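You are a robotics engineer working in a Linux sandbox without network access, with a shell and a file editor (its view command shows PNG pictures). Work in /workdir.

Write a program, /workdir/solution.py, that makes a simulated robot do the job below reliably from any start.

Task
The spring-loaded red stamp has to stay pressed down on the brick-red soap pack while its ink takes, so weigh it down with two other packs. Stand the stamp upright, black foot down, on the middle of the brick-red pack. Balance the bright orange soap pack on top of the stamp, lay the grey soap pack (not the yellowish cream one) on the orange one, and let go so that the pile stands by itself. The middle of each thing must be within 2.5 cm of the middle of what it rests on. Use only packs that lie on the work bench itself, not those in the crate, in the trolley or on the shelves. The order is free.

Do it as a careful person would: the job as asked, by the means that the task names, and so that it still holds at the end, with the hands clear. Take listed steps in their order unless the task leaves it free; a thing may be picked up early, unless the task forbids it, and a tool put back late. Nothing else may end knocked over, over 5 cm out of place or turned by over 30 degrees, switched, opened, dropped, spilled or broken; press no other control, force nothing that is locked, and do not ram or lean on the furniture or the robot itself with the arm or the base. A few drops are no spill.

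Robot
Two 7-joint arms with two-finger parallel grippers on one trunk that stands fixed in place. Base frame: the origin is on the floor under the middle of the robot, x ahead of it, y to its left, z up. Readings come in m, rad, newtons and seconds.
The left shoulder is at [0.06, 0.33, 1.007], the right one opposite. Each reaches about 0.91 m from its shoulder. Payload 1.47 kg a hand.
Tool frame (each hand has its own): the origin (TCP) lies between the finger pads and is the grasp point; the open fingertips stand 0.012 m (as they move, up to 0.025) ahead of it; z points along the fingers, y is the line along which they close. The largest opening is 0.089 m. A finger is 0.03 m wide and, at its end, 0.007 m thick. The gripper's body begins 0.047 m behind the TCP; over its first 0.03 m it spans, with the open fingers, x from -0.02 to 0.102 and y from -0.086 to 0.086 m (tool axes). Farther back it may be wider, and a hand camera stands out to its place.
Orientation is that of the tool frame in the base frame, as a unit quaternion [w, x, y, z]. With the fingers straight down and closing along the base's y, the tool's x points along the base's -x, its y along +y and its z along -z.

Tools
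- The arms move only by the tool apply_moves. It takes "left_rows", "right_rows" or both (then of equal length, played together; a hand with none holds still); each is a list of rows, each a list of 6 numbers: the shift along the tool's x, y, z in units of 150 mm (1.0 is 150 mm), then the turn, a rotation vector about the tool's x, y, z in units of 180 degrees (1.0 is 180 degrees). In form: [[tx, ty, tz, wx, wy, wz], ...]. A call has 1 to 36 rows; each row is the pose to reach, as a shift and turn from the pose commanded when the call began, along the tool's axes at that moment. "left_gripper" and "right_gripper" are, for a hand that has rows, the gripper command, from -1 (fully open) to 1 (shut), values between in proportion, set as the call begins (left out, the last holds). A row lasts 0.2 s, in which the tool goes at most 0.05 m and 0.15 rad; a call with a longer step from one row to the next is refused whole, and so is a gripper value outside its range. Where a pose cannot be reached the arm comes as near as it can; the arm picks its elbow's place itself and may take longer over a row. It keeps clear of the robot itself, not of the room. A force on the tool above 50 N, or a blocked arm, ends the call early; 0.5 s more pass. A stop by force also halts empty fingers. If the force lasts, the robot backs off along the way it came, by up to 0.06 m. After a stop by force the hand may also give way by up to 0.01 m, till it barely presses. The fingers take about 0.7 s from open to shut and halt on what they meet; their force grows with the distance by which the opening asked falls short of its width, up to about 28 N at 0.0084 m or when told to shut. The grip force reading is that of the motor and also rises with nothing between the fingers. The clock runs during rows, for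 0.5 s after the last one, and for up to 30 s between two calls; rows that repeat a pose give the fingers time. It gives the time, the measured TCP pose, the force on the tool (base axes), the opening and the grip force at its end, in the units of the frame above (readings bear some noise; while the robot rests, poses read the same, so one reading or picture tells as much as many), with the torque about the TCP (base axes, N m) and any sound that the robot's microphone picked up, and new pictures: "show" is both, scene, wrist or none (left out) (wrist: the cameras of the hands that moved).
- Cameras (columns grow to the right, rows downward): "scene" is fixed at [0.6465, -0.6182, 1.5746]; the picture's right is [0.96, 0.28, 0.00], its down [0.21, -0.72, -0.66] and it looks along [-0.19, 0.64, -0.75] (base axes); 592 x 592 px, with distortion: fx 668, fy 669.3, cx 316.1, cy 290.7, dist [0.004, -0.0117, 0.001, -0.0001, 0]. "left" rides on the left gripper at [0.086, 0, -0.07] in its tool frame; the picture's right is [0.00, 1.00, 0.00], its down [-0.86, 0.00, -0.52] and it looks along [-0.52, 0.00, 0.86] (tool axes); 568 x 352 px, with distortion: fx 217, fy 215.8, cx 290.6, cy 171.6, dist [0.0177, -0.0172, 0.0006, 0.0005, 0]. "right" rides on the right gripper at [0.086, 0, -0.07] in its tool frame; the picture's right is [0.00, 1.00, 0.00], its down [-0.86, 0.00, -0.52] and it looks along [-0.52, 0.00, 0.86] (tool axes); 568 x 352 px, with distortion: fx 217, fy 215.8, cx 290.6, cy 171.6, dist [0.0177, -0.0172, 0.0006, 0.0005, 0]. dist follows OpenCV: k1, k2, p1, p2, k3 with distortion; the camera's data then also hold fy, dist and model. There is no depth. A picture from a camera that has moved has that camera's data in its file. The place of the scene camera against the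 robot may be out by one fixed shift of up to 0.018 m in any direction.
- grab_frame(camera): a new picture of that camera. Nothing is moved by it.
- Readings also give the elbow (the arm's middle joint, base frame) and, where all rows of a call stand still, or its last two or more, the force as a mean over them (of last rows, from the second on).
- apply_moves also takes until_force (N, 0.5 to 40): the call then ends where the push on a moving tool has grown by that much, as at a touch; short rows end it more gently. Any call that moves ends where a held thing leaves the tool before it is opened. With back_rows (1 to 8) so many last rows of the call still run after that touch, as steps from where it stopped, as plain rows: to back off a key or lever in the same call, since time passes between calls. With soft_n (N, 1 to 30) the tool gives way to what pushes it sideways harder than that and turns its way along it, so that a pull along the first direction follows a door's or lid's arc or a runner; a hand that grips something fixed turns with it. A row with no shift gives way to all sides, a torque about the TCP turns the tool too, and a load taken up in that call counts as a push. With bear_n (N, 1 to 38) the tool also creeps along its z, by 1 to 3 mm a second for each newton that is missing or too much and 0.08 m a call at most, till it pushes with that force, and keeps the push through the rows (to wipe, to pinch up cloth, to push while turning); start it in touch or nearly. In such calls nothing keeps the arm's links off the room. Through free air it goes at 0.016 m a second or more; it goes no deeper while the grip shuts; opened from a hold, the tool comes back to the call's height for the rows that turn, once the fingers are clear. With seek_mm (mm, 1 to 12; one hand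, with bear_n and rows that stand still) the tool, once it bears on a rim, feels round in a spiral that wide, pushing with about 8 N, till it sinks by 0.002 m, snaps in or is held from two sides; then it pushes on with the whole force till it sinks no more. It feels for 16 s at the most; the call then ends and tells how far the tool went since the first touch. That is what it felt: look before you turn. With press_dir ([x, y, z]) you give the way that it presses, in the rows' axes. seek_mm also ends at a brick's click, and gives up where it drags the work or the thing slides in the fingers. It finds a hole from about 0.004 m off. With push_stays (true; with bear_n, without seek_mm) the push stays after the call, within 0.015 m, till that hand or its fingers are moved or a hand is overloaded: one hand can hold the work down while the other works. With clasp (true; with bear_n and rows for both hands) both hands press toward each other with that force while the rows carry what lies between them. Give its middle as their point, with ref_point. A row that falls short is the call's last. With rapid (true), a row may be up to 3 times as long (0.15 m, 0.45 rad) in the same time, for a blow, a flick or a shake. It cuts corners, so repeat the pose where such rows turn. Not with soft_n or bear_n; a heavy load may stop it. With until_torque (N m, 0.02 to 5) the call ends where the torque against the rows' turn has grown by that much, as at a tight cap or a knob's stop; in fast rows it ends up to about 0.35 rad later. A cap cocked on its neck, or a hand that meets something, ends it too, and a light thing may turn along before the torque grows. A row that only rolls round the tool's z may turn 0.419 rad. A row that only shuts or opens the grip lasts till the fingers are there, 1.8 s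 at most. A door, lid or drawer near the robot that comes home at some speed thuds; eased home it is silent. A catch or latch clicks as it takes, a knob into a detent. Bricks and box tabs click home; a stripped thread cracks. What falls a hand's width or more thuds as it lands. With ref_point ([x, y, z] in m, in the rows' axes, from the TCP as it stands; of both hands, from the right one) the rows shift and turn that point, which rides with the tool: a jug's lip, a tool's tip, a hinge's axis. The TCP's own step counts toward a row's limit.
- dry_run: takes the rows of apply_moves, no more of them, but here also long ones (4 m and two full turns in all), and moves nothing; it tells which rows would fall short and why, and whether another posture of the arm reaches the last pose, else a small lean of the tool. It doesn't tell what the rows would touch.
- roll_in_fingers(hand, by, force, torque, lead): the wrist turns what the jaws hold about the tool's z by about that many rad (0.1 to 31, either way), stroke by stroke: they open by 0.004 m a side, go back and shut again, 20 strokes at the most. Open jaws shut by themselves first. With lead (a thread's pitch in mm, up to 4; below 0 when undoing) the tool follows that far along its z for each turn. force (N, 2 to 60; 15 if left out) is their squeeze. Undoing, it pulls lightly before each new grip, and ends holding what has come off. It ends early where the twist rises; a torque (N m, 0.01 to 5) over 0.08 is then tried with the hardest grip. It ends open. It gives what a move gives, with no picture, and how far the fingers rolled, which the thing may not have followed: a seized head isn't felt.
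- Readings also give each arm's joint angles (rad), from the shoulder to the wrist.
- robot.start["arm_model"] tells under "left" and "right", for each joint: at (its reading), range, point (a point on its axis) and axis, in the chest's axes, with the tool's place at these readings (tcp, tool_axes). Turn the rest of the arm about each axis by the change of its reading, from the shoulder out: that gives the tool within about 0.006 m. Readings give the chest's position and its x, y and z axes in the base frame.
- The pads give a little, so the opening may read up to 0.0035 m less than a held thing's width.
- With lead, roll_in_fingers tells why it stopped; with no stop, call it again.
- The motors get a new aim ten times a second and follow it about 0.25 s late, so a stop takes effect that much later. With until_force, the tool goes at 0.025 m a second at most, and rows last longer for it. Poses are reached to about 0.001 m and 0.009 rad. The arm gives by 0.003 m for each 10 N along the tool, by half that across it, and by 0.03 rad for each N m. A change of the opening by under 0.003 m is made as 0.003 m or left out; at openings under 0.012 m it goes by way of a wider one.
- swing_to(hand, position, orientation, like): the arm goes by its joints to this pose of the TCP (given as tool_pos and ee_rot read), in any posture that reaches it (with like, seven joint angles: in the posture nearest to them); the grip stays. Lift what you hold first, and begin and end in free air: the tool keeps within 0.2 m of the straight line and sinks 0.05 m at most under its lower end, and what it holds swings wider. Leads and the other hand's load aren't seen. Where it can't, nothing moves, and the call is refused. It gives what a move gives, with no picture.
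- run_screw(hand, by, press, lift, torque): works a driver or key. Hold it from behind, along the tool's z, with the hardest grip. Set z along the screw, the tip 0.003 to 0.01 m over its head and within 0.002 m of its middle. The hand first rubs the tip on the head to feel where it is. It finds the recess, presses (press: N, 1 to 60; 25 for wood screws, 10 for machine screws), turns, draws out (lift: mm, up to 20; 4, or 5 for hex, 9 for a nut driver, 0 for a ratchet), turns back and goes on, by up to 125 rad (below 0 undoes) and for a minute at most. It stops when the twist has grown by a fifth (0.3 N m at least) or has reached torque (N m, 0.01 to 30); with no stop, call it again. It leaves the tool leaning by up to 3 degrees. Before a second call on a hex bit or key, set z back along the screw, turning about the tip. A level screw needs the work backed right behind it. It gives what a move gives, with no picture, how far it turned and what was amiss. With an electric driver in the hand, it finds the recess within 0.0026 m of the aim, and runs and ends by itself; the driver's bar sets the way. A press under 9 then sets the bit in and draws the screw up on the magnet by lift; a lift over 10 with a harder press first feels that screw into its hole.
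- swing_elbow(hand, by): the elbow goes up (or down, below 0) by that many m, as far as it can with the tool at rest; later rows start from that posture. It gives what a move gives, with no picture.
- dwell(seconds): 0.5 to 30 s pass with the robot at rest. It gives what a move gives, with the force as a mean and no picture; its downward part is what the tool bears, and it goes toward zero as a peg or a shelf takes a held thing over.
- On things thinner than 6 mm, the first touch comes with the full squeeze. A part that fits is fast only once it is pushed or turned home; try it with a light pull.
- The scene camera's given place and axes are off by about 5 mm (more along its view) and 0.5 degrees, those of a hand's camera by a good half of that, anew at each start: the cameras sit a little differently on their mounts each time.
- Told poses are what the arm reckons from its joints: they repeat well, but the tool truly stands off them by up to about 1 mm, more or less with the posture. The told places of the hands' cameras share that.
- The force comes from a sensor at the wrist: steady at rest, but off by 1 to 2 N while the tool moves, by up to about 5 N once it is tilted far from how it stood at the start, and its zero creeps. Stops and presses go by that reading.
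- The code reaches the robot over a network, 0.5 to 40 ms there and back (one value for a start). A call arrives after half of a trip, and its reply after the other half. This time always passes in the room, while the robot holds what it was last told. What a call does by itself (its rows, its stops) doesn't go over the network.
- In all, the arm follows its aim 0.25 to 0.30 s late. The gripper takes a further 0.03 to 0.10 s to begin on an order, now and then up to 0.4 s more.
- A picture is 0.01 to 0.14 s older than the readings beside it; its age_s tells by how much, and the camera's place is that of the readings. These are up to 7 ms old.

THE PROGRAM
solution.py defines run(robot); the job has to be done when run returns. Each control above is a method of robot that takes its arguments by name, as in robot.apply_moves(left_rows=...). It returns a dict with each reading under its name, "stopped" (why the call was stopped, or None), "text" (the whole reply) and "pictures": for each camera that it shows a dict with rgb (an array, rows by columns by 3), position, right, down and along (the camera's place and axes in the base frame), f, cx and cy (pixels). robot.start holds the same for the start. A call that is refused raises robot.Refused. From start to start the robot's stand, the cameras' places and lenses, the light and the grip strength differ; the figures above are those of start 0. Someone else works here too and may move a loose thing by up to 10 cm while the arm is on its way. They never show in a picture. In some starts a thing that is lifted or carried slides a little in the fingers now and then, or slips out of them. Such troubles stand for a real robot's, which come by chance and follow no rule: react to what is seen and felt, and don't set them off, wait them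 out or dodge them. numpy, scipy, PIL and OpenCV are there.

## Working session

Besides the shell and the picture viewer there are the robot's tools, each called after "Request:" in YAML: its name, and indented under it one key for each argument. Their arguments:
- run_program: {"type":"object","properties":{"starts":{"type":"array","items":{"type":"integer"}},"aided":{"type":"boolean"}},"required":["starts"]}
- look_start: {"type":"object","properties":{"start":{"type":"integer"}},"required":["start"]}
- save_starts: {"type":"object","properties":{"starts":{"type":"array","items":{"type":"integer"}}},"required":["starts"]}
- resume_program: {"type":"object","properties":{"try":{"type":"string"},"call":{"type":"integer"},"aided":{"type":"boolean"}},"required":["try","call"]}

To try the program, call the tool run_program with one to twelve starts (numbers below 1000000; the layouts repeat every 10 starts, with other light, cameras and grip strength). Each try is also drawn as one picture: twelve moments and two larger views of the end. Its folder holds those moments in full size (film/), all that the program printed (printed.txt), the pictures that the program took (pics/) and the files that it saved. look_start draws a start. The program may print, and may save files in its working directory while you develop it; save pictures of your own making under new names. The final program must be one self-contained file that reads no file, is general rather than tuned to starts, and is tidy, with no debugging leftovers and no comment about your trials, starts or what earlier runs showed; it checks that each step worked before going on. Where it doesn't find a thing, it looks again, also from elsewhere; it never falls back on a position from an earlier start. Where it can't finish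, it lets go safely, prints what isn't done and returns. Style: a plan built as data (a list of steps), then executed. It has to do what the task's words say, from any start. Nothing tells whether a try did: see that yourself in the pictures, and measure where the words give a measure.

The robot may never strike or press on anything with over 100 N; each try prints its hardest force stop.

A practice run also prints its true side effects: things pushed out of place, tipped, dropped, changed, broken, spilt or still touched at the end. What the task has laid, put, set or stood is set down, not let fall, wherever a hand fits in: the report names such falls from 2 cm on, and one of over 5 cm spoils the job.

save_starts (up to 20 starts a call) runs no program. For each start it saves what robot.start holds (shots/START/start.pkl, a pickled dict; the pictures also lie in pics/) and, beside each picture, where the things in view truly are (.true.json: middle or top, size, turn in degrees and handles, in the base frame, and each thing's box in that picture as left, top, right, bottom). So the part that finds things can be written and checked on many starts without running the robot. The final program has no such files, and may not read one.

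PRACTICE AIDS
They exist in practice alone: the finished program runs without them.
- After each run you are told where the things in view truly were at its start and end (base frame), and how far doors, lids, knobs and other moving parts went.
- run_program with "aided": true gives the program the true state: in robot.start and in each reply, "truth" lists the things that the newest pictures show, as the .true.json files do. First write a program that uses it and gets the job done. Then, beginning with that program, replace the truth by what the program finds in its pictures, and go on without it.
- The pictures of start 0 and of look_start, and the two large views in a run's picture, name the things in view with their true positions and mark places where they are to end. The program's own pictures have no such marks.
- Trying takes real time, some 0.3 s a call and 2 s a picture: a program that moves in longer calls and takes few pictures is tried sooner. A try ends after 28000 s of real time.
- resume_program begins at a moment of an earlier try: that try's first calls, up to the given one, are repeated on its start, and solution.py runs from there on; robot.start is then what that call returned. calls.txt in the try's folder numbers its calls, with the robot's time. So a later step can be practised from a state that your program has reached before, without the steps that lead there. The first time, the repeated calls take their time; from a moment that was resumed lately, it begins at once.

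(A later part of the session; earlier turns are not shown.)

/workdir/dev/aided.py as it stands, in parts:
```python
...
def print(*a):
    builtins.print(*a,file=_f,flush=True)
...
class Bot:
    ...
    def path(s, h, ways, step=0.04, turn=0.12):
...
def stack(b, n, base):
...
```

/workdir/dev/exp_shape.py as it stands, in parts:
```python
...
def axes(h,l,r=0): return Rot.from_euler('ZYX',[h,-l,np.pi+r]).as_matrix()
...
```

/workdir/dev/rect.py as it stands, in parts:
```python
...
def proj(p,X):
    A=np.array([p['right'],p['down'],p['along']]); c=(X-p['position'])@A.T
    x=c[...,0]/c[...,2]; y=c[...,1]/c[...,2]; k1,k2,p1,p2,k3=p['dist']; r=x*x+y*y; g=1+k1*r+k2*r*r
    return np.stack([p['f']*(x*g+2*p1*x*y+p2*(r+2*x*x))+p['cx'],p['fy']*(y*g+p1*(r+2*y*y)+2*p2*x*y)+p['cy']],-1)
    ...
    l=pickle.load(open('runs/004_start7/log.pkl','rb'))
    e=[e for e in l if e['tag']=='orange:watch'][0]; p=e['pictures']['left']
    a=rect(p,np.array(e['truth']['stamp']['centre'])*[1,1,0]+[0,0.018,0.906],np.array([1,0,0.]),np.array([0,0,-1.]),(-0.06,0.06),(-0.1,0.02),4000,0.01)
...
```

View /workdir/my/m.png

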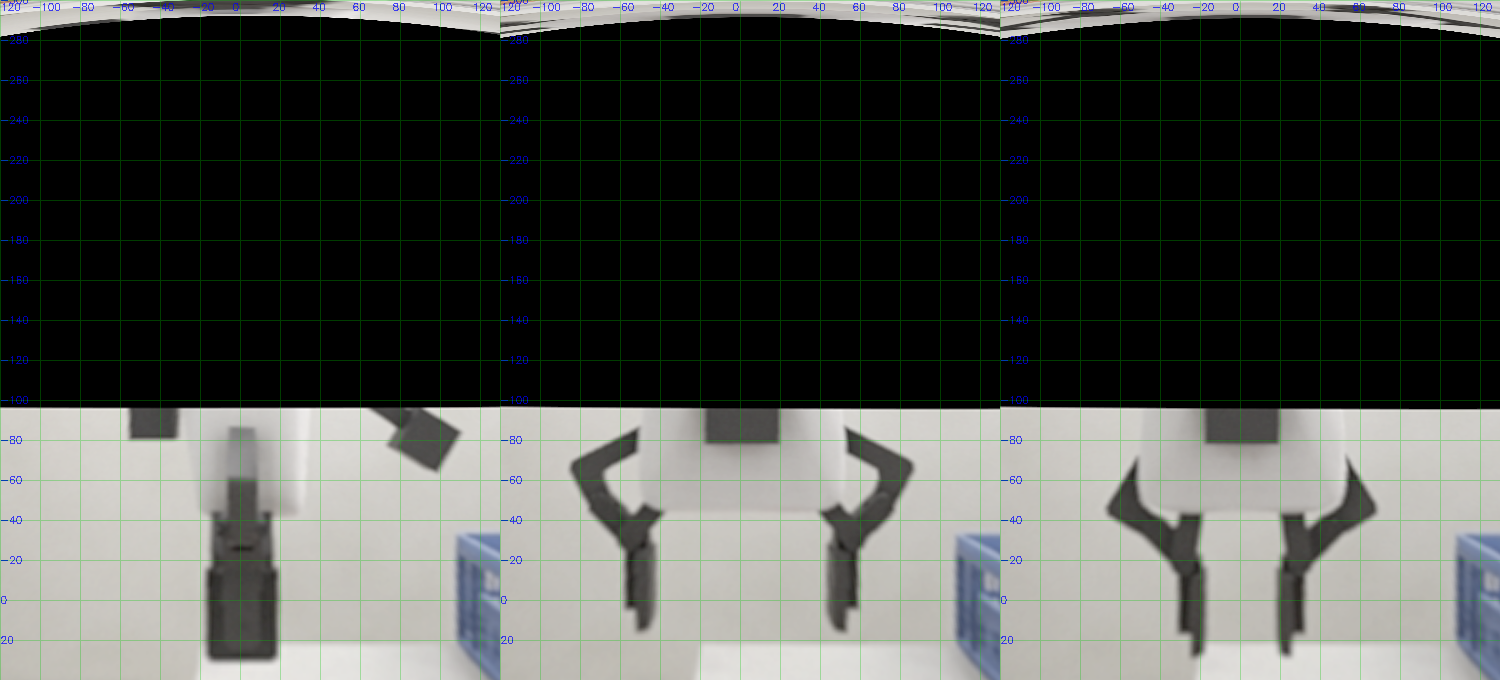

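View /workdir/my/m2.png

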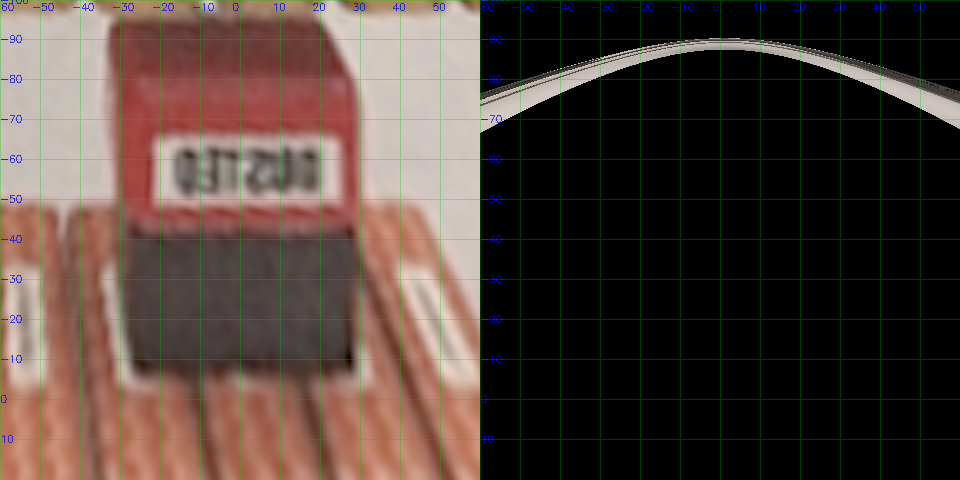

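```bash
cd /workdir; cat > dev/colstat.py <<'EOF'
import pickle, numpy as np, cv2, glob, sys, itertools
sys.path.insert(0,'dev')
from rect import proj
from scipy.spatial.transform import Rotation as Rot
C=np.array(list(itertools.product((-.5,.5),repeat=3)))
def poly(p,c,size,yaw,shrink=0.004):
    X=np.array(c)+(C*(np.array(size)-shrink))@Rot.from_euler('z',yaw,degrees=True).as_matrix().T
    A=np.array([p['right'],p['down'],p['along']]); cc=(X-p['position'])@A.T
    m=np.zeros(p['rgb'].shape[:2],np.uint8)
    if (cc[:,2]<0.03).any() or (np.hypot(cc[:,0],cc[:,1])/cc[:,2]>1.7).any(): return m>0
    cv2.fillConvexPoly(m,cv2.convexHull(proj(p,X).astype(np.int32)),1); return m>0
H={}
for f in sorted(glob.glob('runs/00[345]*/log.pkl')):
    for e in pickle.load(open(f,'rb')):
        if e['tag'] not in('start','stamp:far','stamp:park','orange:far','grey:far','orange:near','grey:near','stamp:near'): continue
        for c,p in e['pictures'].items():
            if c=='scene': continue
            rgb=cv2.GaussianBlur(p['rgb'].astype(np.float32),(0,0),0.8); L=np.log(rgb+8)
            a=L[...,0]-L[...,1]; b=L[...,2]-L[...,1]; v=L.max(2)
            br=np.array(e['truth']['brick']['centre'])
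            ms={n:poly(p,t['centre'],t['size'],t['yaw']) for n,t in e['truth'].items() if n!='stamp'}
            t=e['truth']['stamp']; ms['stamp']=poly(p,np.array(t['centre'])+[0,0,0.014],[0.06,0.032,0.036],t['yaw'])
            ms['foot']=poly(p,np.array(t['centre'])-[0,0,0.027],[0.056,0.028,0.034],t['yaw'])&~poly(p,np.array(t['centre'])+[0,0,0.014],[0.07,0.042,0.042],t['yaw'])
            ms['cream']=poly(p,br+[0.27,0.18,0],[0.07,0.13,0.056],90); ms['purple']=poly(p,br+[0.25,0.05,0],[0.07,0.10,0.056],90)
            bench=np.zeros_like(ms['foot'])
            for x in np.arange(-0.05,0.2,0.05):
                for y in np.arange(-0.3,0.45,0.05): bench|=poly(p,br+[x,y,-0.028],[0.05,0.05,0],0,0)
            cnt=sum(m.astype(int) for m in ms.values())
            bench&=(cv2.dilate(cnt.astype(np.uint8),np.ones((11,11)))==0)&(rgb.max(2)>75); bench[315:]=0
            if bench.sum()<500: continue
            a-=np.median(a[bench]); b-=np.median(b[bench]); v-=np.median(v[bench])
            for n,m in list(ms.items())+[('bench',bench)]:
                if n!='bench': m=m&((cnt==1)|(n=='stamp'))&((v>-1.0)|(n=='foot')); m[315:]=0
                idx=np.flatnonzero(m)
                if len(idx)>50: H.setdefault(n,[]).append(np.c_[a.ravel(),b.ravel(),v.ravel()][np.random.choice(idx,300)])
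im=np.full((900,1300,3),255,np.uint8)
col=dict(stamp=(0,0,255),brick=(0,100,120),orange=(0,190,255),grey=(200,0,0),cream=(0,200,0),purple=(255,0,200),bench=(90,90,90),foot=(0,0,0))
for n,l in H.items():
    d=np.vstack(l); print(n,len(l),*[np.round(np.percentile(d[:,k],[2,10,50,90,98]),2) for k in range(3)])
    for x in d[np.random.choice(len(d),6000)]: cv2.circle(im,(int(250+x[0]*600),int(250-x[1]*600)),0,col[n],1)
for g in np.arange(-0.4,1.8,0.2): cv2.putText(im,'%.1f'%g,(int(250+g*600)-10,12),0,0.4,(0,0,0)); cv2.putText(im,'%.1f'%-g,(0,int(250+g*600)+4),0,0.4,(0,0,0))
cv2.imwrite('my/m.png',im)
EOF
python3 dev/colstat.py
```

```text
brick 128 [0.02 0.07 0.41 0.57 0.66] [-0.29 -0.25 -0.15 -0.04 -0.01] [-0.85 -0.66 -0.27  0.05  0.17]
orange 102 [0.02 0.05 0.24 0.33 0.38] [-0.83 -0.66 -0.4  -0.09 -0.04] [-0.79 -0.56 -0.18  0.08  0.16]
grey 116 [-0.03 -0.02 -0.    0.04  0.06] [-0.06 -0.02  0.02  0.03  0.04] [-0.84 -0.65 -0.26 -0.1  -0.02]
stamp 109 [0.05 0.45 0.95 1.12 1.18] [-0.06 -0.04  0.    0.02  0.03] [-0.55 -0.42 -0.13  0.07  0.1 ]
foot 76 [-0.02 -0.    0.02  0.57  1.07] [-0.06 -0.03  0.    0.02  0.04] [-1.85 -1.73 -1.38 -0.45 -0.26]
cream 55 [0.   0.01 0.02 0.03 0.04] [-0.14 -0.11 -0.08 -0.05 -0.02] [-0.79 -0.49 -0.23 -0.02  0.06]
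purple 46 [0.02 0.03 0.05 0.08 0.12] [-0.04 -0.03  0.15  0.26  0.34] [-0.73 -0.5  -0.25 -0.08  0.01]
bench 186 [-0.01 -0.01 -0.    0.01  0.48] [-0.16 -0.01 -0.    0.01  0.01] [-0.43 -0.16  0.    0.07  0.11]
```

View /workdir/my/m.png

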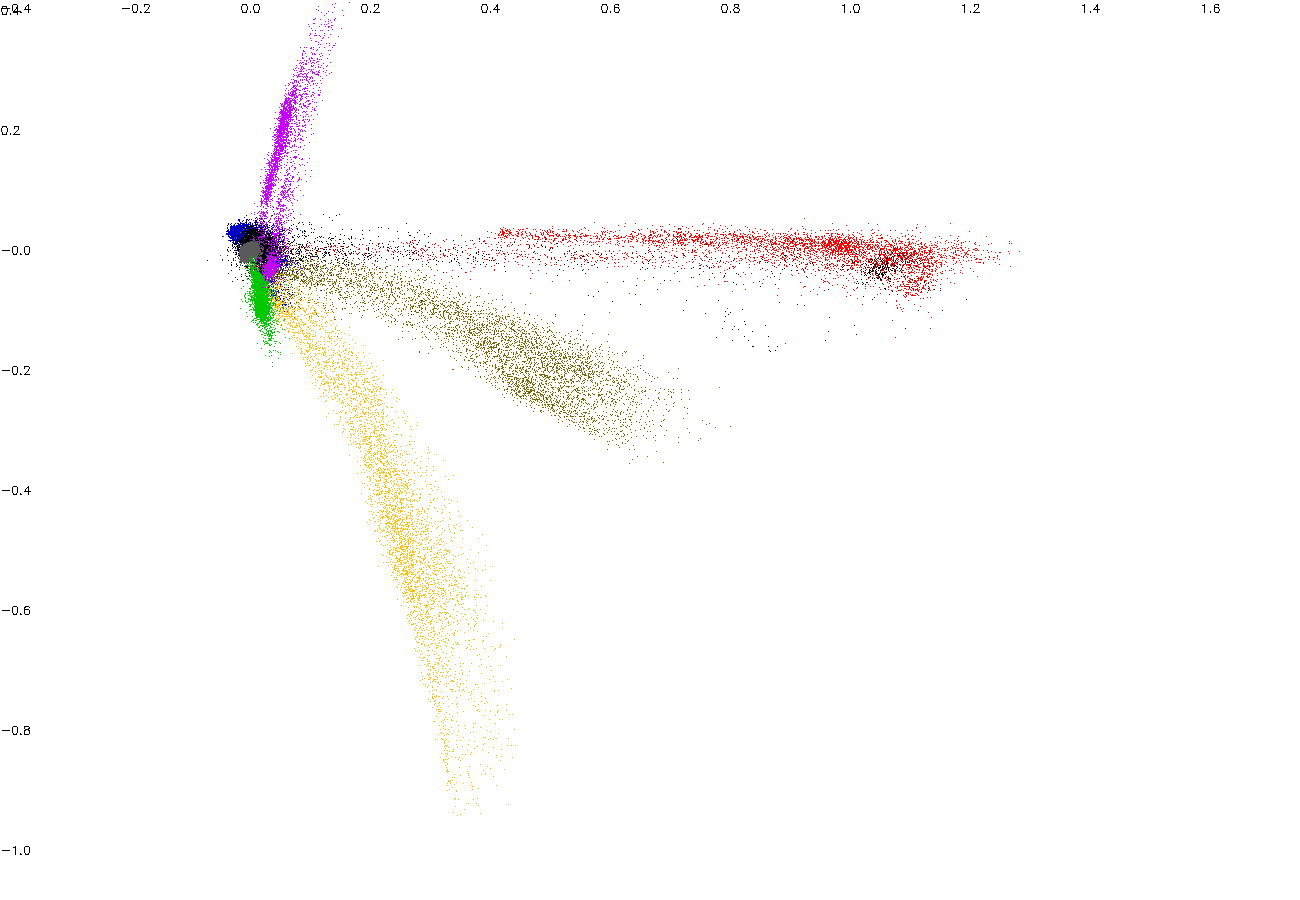

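```bash
cd /workdir; cat > dev/cues.py <<'EOF'
import pickle, numpy as np, cv2, glob, sys
rows=[]
for run,tag,c in [('003_start0','stamp:park','left'),('004_start4','grey:far','left'),('004_start9','grey:near','left'),('004_start10','grey:carry','left'),('004_start2','start','left'),('004_start6','orange:park','left')]:
    e=[e for e in pickle.load(open(f'runs/{run}/log.pkl','rb')) if e['tag']==tag and c in e['pictures']][0]
    rgb=e['pictures'][c]['rgb']; f=rgb.astype(np.float32)
    L=np.log(cv2.GaussianBlur(f,(0,0),1.0)+8); a=L[...,0]-L[...,1]; b=L[...,2]-L[...,1]; v=L.mean(2)
    g=np.hypot(cv2.Sobel(v,-1,1,0,scale=1/8),cv2.Sobel(v,-1,0,1,scale=1/8))
    m=(g<0.01)&(v>np.percentile(v,60))
    a-=np.median(a[m]); b-=np.median(b[m])
    ch=np.dstack([128+a*2000,128+0*a,128+b*2000]).clip(0,255).astype(np.uint8)
    tx=np.dstack([(g*255/0.04).clip(0,255)]*3).astype(np.uint8)
    rows.append(np.hstack([rgb,ch,tx])); print(run,np.median(g[m]))
cv2.imwrite('my/m.png',cv2.resize(np.vstack(rows)[...,::-1],None,fx=0.75,fy=0.75,interpolation=cv2.INTER_AREA))
EOF
python3 dev/cues.py
```

```text
003_start0 0.0030332096
004_start4 0.0018928364
004_start9 0.001713248
004_start10 0.0017829342
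004_start2 0.0031324287
004_start6 0.0036929916
```

View /workdir/my/m.png

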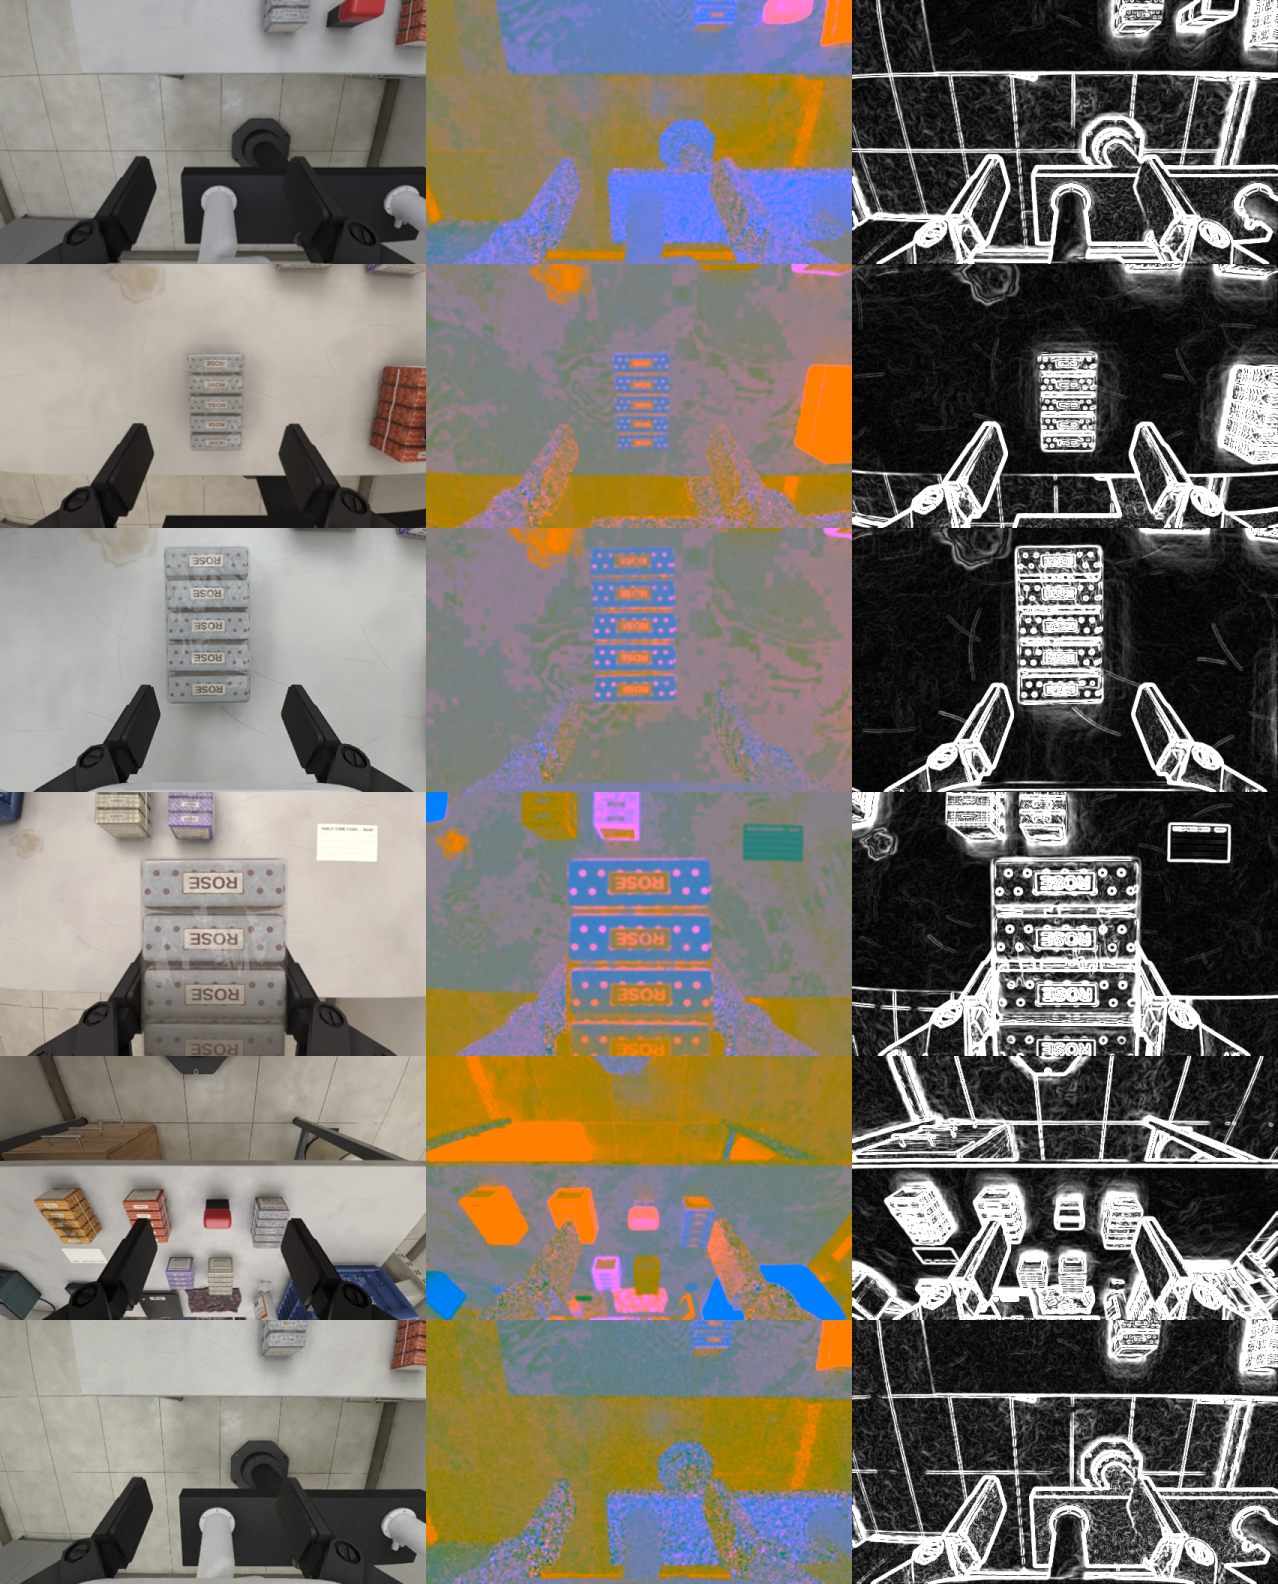

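```bash
cd /workdir; python3 - <<'EOF'
import pickle, numpy as np, cv2, glob
from scipy.spatial.transform import Rotation as Rot
# camera mounts
out=[]
for i in range(20):
    s=pickle.load(open(f'shots/{i}/start.pkl','rb'))
    for h in('left','right'):
        q=s[h+'_ee_rot'];R=Rot.from_quat([*q[1:],q[0]]).as_matrix();p=s['pictures'][h]
        out.append(np.r_[R.T@(p['position']-s[h+'_tool_pos']),R.T@p['along'],p['f'],p['cx'],p['cy']])
out=np.array(out);np.set_printoptions(precision=3,suppress=True,linewidth=150);print(out.min(0),out.max(0),sep='\n')
# is the bench colour steady per camera?
for run in ('004_start2','004_start6','004_start9'):
  for cam in ('left','right'):
    res=[]
    for e in pickle.load(open(f'runs/{run}/log.pkl','rb')):
        if cam not in e['pictures']: continue
        p=e['pictures'][cam]; L=np.log(cv2.GaussianBlur(p['rgb'].astype(np.float32),(0,0),1.5)+8)
        v,u=np.mgrid[:352,:568]; d=((u-p['cx'])/p['f'])[...,None]*p['right']+((v-p['cy'])/p['fy'])[...,None]*p['down']+p['along']
        X=p['position']+d*((0.85-p['position'][2])/d[...,2:])
        g=L.mean(2); m=(X[...,0]>0.55)&(X[...,0]<0.85)&(abs(X[...,1])<0.5)&(d[...,2]<0)&(np.ptp(L,axis=2)<0.25)&(g>4.3)
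        if m.sum()>5000: res.append([np.median((L[...,0]-L[...,1])[m]),np.median((L[...,2]-L[...,1])[m]),np.median(g[m])])
    res=np.array(res);print(run,cam,len(res),res.min(0),res.max(0))
EOF
```

```text
[  0.086  -0.001  -0.07   -0.518  -0.002   0.855 217.    290.6   171.6  ]
[  0.087   0.001  -0.069  -0.515   0.002   0.857 217.    290.6   171.6  ]
004_start2 left 32 [ 0.019 -0.024  5.137] [ 0.026 -0.02   5.341]
004_start2 right 22 [ 0.036 -0.016  5.163] [ 0.043 -0.01   5.358]
004_start6 left 22 [-0.003 -0.031  5.118] [ 0.004 -0.026  5.347]
004_start6 right 32 [ 0.01  -0.023  5.152] [ 0.018 -0.017  5.399]
004_start9 left 25 [-0.012 -0.02   5.114] [-0.004 -0.016  5.301]
004_start9 right 33 [-0.018 -0.042  5.161] [-0.008 -0.036  5.356]
```

```bash
cd /workdir; cat > dev/vis.py <<'EOF'
import itertools
from collections import namedtuple

import cv2
import numpy as np
from scipy.ndimage import map_coordinates
from scipy.spatial.transform import Rotation

UP = np.array([0.0, 0.0, 1.0])
CORNERS = np.array(list(itertools.product((-0.5, 0.5), repeat=3)))
EDGES = np.array([(i, i | bit) for i in range(8) for bit in (1, 2, 4) if not i & bit])
WORK_AREA = ((0.40, 0.95), (-0.60, 0.60))
RNG = np.random.default_rng(0)

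Part = namedtuple("Part", "colour size rise")
Kind = namedtuple("Kind", "title size parts")
KINDS = {
    "brick": Kind("brick-red pack", (0.138, 0.081, 0.056), [Part("brick", (0.138, 0.081, 0.056), 0.0)]),
    "orange": Kind("orange pack", (0.145, 0.076, 0.056), [Part("orange", (0.145, 0.076, 0.056), 0.0)]),
    "grey": Kind("grey pack", (0.132, 0.072, 0.059), [Part("grey", (0.132, 0.072, 0.059), 0.0)]),
    "stamp": Kind("stamp", (0.064, 0.036, 0.076), [Part("red", (0.062, 0.035, 0.036), 0.017),
                                                    Part("black", (0.057, 0.029, 0.036), -0.020)]),
}


def pose_of(turn, place):
    turn, place = np.asarray(turn), np.asarray(place)
    pose = np.zeros(np.broadcast_shapes(turn.shape[:-2], place.shape[:-1]) + (4, 4))
    pose[..., :3, :3], pose[..., :3, 3], pose[..., 3, 3] = turn, place, 1.0
    return pose


def placed(pose, points):
    return points @ np.swapaxes(pose[..., :3, :3], -1, -2) + pose[..., None, :3, 3]


def hand_boxes(opening):
    gap = opening / 2
    ahead = 0.013 * np.sqrt(max(0.0, 1 - opening / 0.089))
    dark = [((-0.016, gap, ahead - 0.030), (0.016, gap + 0.014, ahead + 0.013)),
            ((-0.014, gap, -0.048), (0.014, gap + 0.030, 2 * ahead - 0.036)),
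            ((-0.008, 0.050, -0.088), (0.008, 0.056 + 0.7 * gap, ahead - 0.048))]
    dark += [((lo[0], -hi[1], lo[2]), (hi[0], -lo[1], hi[2])) for lo, hi in dark]
    dark += [((-0.056, -0.020, -0.130), (-0.026, 0.020, -0.078)),
             ((0.072, -0.016, -0.105), (0.112, 0.016, -0.058))]
    white = [((-0.022, -0.050, -0.080), (0.031, 0.050, -0.045)),
             ((-0.030, -0.052, -0.150), (0.036, 0.052, -0.080)),
             ((-0.050, -0.050, -0.300), (0.050, 0.050, -0.150))]
    return dark, white


def box_points(lo, hi, pitch=0.012):
    lines = [np.linspace(a, b, int(np.ceil(abs(b - a) / pitch)) + 1) for a, b in zip(lo, hi)]
    grid = np.stack(np.meshgrid(*lines), -1).reshape(-1, 3)
    return grid[(np.isclose(grid, lo) | np.isclose(grid, hi)).any(1)]


def disc(radius):
    return cv2.getStructuringElement(cv2.MORPH_ELLIPSE, (2 * radius + 1, 2 * radius + 1))


def morph(mask, operation, radius):
    return cv2.morphologyEx(mask.astype(np.uint8), operation, disc(radius)) > 0


class View:
    def __init__(self, picture, hands, bench, white=None):
        lens = np.array([[picture["f"], 0, picture["cx"]],
                         [0, picture.get("fy", picture["f"]), picture["cy"]], [0, 0, 1]])
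        self.shape = picture["rgb"].shape[:2]
        self.place = np.array(picture["position"])
        self.matrix = lens @ np.array([picture["right"], picture["down"], picture["along"]])
        maps = cv2.initUndistortRectifyMap(lens, np.array(picture.get("dist", np.zeros(5))), None,
                                           lens, self.shape[::-1], cv2.CV_32FC1)
        rgb = cv2.remap(picture["rgb"].astype(np.float32), *maps, cv2.INTER_LINEAR,
                        borderMode=cv2.BORDER_REPLICATE)
        self.rgb = rgb
        log = np.log(cv2.GaussianBlur(rgb, (0, 0), 0.8) + 8)
        self.white = self.bench_colour(log, bench) if white is None else white
        self.classify(log - self.white, hands)

    def project(self, points):
        seen = (points - self.place) @ self.matrix.T
        return seen[..., :2] / np.maximum(seen[..., 2:], 0.01)

    def rays(self, pixels):
        return np.c_[pixels, np.ones(len(pixels))] @ np.linalg.inv(self.matrix).T

    def bench_colour(self, log, bench):
        grid = np.mgrid[0.55:0.85:0.005, -0.5:0.5:0.005].reshape(2, -1).T
        u, v = self.project(np.c_[grid, np.full(len(grid), bench)]).round().astype(int).T
        inside = (u >= 0) & (u < self.shape[1]) & (v >= 0) & (v < self.shape[0])
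        colours = log[v[inside], u[inside]]
        light = colours.mean(1)
        colours = colours[light > np.percentile(light, 80) - 0.3]
        return np.median(colours - colours.mean(1, keepdims=True), 0) + np.median(colours.mean(1))

    def covered(self, pose, boxes):
        mask = np.zeros(self.shape, np.uint8)
        for lo, hi in boxes:
            points = placed(pose, box_points(np.array(lo) - 0.004, np.array(hi) + 0.004))
            points = points[(points - self.place) @ self.matrix[2] > 0.025]
            if len(points):
                cv2.fillConvexPoly(mask, cv2.convexHull(self.project(points).astype(np.int32)), 1)
        return mask > 0

    def classify(self, log, hands):
        red, blue = log[..., 0] - log[..., 1], log[..., 2] - log[..., 1]
        light = log.max(2)
        hue, chroma = np.degrees(np.arctan2(blue, red)), np.hypot(red, blue)
        dark = (light < -0.95) & (chroma < 0.2)
        hand = np.zeros(self.shape, bool)
        for pose, opening in hands:
            dark_boxes, white_boxes = hand_boxes(opening)
            hand |= self.covered(pose, dark_boxes) & morph((light < -0.8) & (chroma < 0.2), cv2.MORPH_DILATE, 2)
            hand |= self.covered(pose, white_boxes) & (chroma < 0.15)
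        grey = log.mean(2)
        detail = np.abs(cv2.GaussianBlur(grey, (0, 0), 0.7) - cv2.GaussianBlur(grey, (0, 0), 2.0))
        plain = morph(cv2.GaussianBlur(detail, (0, 0), 1.0) < 0.008, cv2.MORPH_OPEN, 3)
        bluish = cv2.GaussianBlur(blue - red, (0, 0), 1.0) > 0.02
        plain = morph(plain & ~bluish, cv2.MORPH_DILATE, 2) & (chroma < 0.12) & ~dark
        masks = {
            "red": (np.abs(hue) < 9) & (chroma > 0.35),
            "brick": (hue < -10) & (hue > -34) & (chroma > 0.2),
            "orange": (hue < -42) & (hue > -76) & (chroma > 0.24),
            "grey": bluish & (chroma < 0.075) & (light > -0.85),
            "black": dark,
        }
        self.masks = {colour: morph(mask & ~hand, cv2.MORPH_OPEN, 1) for colour, mask in masks.items()}
        self.free = plain & (chroma < 0.035) & ~hand
        self.hand = hand
        self.sums = {}; self.weights = {}
        for colour, mask in self.masks.items():
            weight = np.where(plain, -1.0, -0.1)
            weight[morph(mask, cv2.MORPH_CLOSE, 6)] = 0.7
            weight[mask] = 1.0
            weight[hand] = 0.0
            self.weights[colour] = weight
            self.sums[colour] = cv2.integral(weight)

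    def evidence(self, part, poses):
        """Sum of the pixel weights inside the part's outline, and its area, for each pose."""
        corners = self.project(placed(poses, CORNERS * part.size + UP * part.rise)) + 0.5
        rows = corners[..., 1]
        low, high = rows.min(1, keepdims=True), rows.max(1, keepdims=True)
        cuts = np.sort(np.c_[rows, low + (high - low) * np.linspace(0.07, 0.93, 13)], 1)
        middle = (cuts[:, 1:, None] + cuts[:, :-1, None]) / 2
        a, b = corners[:, None, EDGES[:, 0]], corners[:, None, EDGES[:, 1]]
        share = (middle - a[..., 1]) / (b[..., 1] - a[..., 1] + 1e-9)
        crossing = a[..., 0] + share * (b[..., 0] - a[..., 0])
        missed = np.abs(share - 0.5) > 0.5
        left = np.where(missed, 1e5, crossing).min(2)
        right = np.maximum(np.where(missed, -1e5, crossing).max(2), left)
        at = np.array([[cuts[:, 1:], cuts[:, :-1], cuts[:, 1:], cuts[:, :-1]], [right, right, left, left]])
        sums = map_coordinates(self.sums[part.colour], at, order=1, mode="nearest")
        return (sums[0] - sums[1] - sums[2] + sums[3]).sum(1), ((right - left) * np.diff(cuts)).sum(1)


def score(name, poses, views):
    return sum(view.evidence(part, poses)[0] for view in views for part in KINDS[name].parts)


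def refine(name, pose, views, spread, axes=np.eye(3), rounds=14, count=120):
    def shifted(steps):
        turns = Rotation.from_rotvec(steps[:, 3:] @ axes.T).as_matrix()
        return pose_of(turns @ pose[:3, :3], pose[:3, 3] + steps[:, :3] @ axes.T)

    mean, cover = np.zeros(6), np.diag(np.square(spread))
    for _ in range(rounds):
        steps = RNG.multivariate_normal(mean, cover, count)
        best = steps[np.argsort(-score(name, shifted(steps), views))[:count // 7]]
        cover = 0.25 * cover + 0.75 * (best - mean).T @ (best - mean) / len(best)
        mean = best.mean(0)
    return shifted(mean[None])[0]
EOF
cat > dev/evalvis.py <<'EOF'
import sys, pickle, glob, time, numpy as np, cv2
sys.path.insert(0,'dev')
import vis; from vis import *
np.set_printoptions(precision=1,suppress=True,linewidth=160)
def toolpose(r,h):
    q=r[h+'_ee_rot']; return pose_of(Rotation.from_quat([*q[1:],q[0]]).as_matrix(),r[h+'_tool_pos'])
def truepose(n,t):
    c=np.array(t['centre']); R=Rotation.from_euler('z',t['yaw']-(0 if n=='stamp' else 90),degrees=True).as_matrix()
    return pose_of(R,c-UP*(0.006 if n=='stamp' else 0))
def hands(r): return [(toolpose(r,h),r[h+'_gripper_width']) for h in('left','right')]
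def load(run):
    log=pickle.load(open(run+'/log.pkl','rb')); white={}
    for e in log:
        for c,p in e['pictures'].items():
            if c!='scene' and c not in white and e['tag'].endswith(':far'): white[c]=View(p,hands(e['read']),0.85).white
    return log,white
def draw(v,n,pose,colour=None):
    im=v.rgb.astype(np.uint8).copy()
    w=v.weights[KINDS[n].parts[0].colour]; wi=np.dstack([(w<0)*-w*200,(w>0)*w*255,v.hand*200]).astype(np.uint8)
    for x in (im,wi):
      for part in KINDS[n].parts:
        c=(v.project(placed(pose,CORNERS*part.size+UP*part.rise))*16).astype(int)
        cv2.polylines(x,[cv2.convexHull(c.astype(np.int32))],True,(0,255,255) if x is im else (255,255,255),1,cv2.LINE_AA,4)
    return np.hstack([im,wi])
def err(a,b,axes=np.eye(3)):
    return np.r_[axes.T@(a[:3,3]-b[:3,3])*1000,np.degrees(axes.T@Rotation.from_matrix(a[:3,:3]@b[:3,:3].T).as_rotvec())]
if __name__=='__main__':
    ims=[]; R={}
    for run in sorted(glob.glob('runs/00[345]*')):
        log,white=load(run); line=run[5:]+' '
        done=set()
        for e in log:
            n,_,ph=e['tag'].partition(':')
            if ph not in('far','near','grip') or e['tag'] in done: continue
            done.add(e['tag'])
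            for c,p in e['pictures'].items():
                if c=='scene': continue
                v=View(p,hands(e['read']),0.85,white[c]); T=truepose(n,e['truth'][n]); ax=toolpose(e['read'],c)[:3,:3]
                t=time.time()
                f=refine(n,T,[v],[.006,.006,.006,0,0,.08]) if ph!='grip' else refine(n,T,[v],[.006,.004,.01,0,0.1,0],ax)
                d=err(f,T,ax); R.setdefault((n,ph),[]).append(d)
                if run.endswith(sys.argv[1]): ims.append(draw(v,n,f))
                if ph=='near' and n!='stamp': line+=f'{n} {c} {d[[0,1,2,5]]} '
        print(line)
    for k,l in R.items(): print(k,len(l),'mean',np.mean(l,0),'sd',np.std(l,0))
    ims+= [ims[0]*0]*(len(ims)%2)
    cv2.imwrite('my/m.png',cv2.resize(np.hstack([np.vstack(ims[::2]),np.vstack(ims[1::2])])[...,::-1],None,fx=0.7,fy=0.7,interpolation=cv2.INTER_AREA))
EOF
time python3 dev/evalvis.py 003_start0
```

```text
003_start0 orange right [ 0.2 -0.1  3.  -0.1] grey left [ 0.9  0.7  5.1 -0.3] 
004_start1 orange right [-0.5 -1.6  3.2 -0.2] 
004_start10 orange right [-0.7 -4.8  5.2 -0.2] grey left [ 2.1 -1.6  0.7 -0.5] 
004_start2 orange right [-4.1 -2.4 10.3 -0.3] grey left [-4.5  0.6  4.4 -0.7] 
004_start3 
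004_start4 orange right [-3.9 -2.6  5.2 -0.5] grey left [-1.2 -1.8  4.3 -0.3] 
004_start5 
004_start6 orange right [ 1.5 -0.1  3.2 -0.4] grey left [-2.6 -2.4  5.2  0.1] 
004_start7 orange right [-4.   1.6  9.9 -0.2] grey left [-3.7 -0.7  8.8 -0.3] 
004_start8 
004_start9 orange right [-4.3 -0.1  5.  -0.4] grey left [-3.5  1.8  5.   0. ] 
005_start1 
005_start10 orange right [-0.9 -4.6  5.1 -0.3] grey left [ 2.7 -1.4  0.8 -0.6] 
005_start3 orange right [-3.7 -4.   5.2 -0.2] grey left [-4.1  2.5  5.9 -0.6] 
005_start4 orange right [-7.4 -4.6  4.7 -0.5] grey left [-1.3 -1.8  4.5 -0.4] 
005_start5 
005_start8 orange right [-2.7  2.5 12.3  0.6] grey left [-6.7 -0.1 10.4 -0.8] 
('stamp', 'far') 15 mean [-1.5 -1.   2.8 -0.  -0.   0.1] sd [2.1 1.8 2.6 0.2 0.  0.6]
('stamp', 'near') 15 mean [-3.9 -1.   4.1  0.   0.  -0. ] sd [2.4 1.9 3.1 0.1 0.  0.2]
('stamp', 'grip') 15 mean [-0.  -0.9 -0.2 -0.   5.1 -0. ] sd [2.2 2.  3.4 0.  0.3 0. ]
('orange', 'far') 12 mean [-1.8 -1.4  6.6  0.1 -0.  -0.4] sd [2.  1.9 2.1 0.1 0.  0.2]
('orange', 'near') 12 mean [-2.6 -1.7  6.   0.1  0.  -0.2] sd [2.4 2.4 2.9 0.1 0.  0.3]
('orange', 'grip') 12 mean [-2.  -1.7  1.8 -0.  -4.5  0. ] sd [2.  1.9 2.7 0.  1.4 0. ]
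('grey', 'far') 11 mean [-1.1 -0.4  4.3  0.1 -0.  -0.3] sd [2.4 1.6 2.7 0.1 0.  0.2]
('grey', 'near') 11 mean [-2.  -0.4  5.   0.2 -0.  -0.4] sd [2.8 1.5 2.7 0.1 0.  0.3]
('grey', 'grip') 11 mean [-1.7 -0.9  2.5  0.  -1.1 -0. ] sd [3.  1.4 2.6 0.  0.5 0. ]
real	0m11.290s
user	0m10.296s
sys	0m1.190s
```

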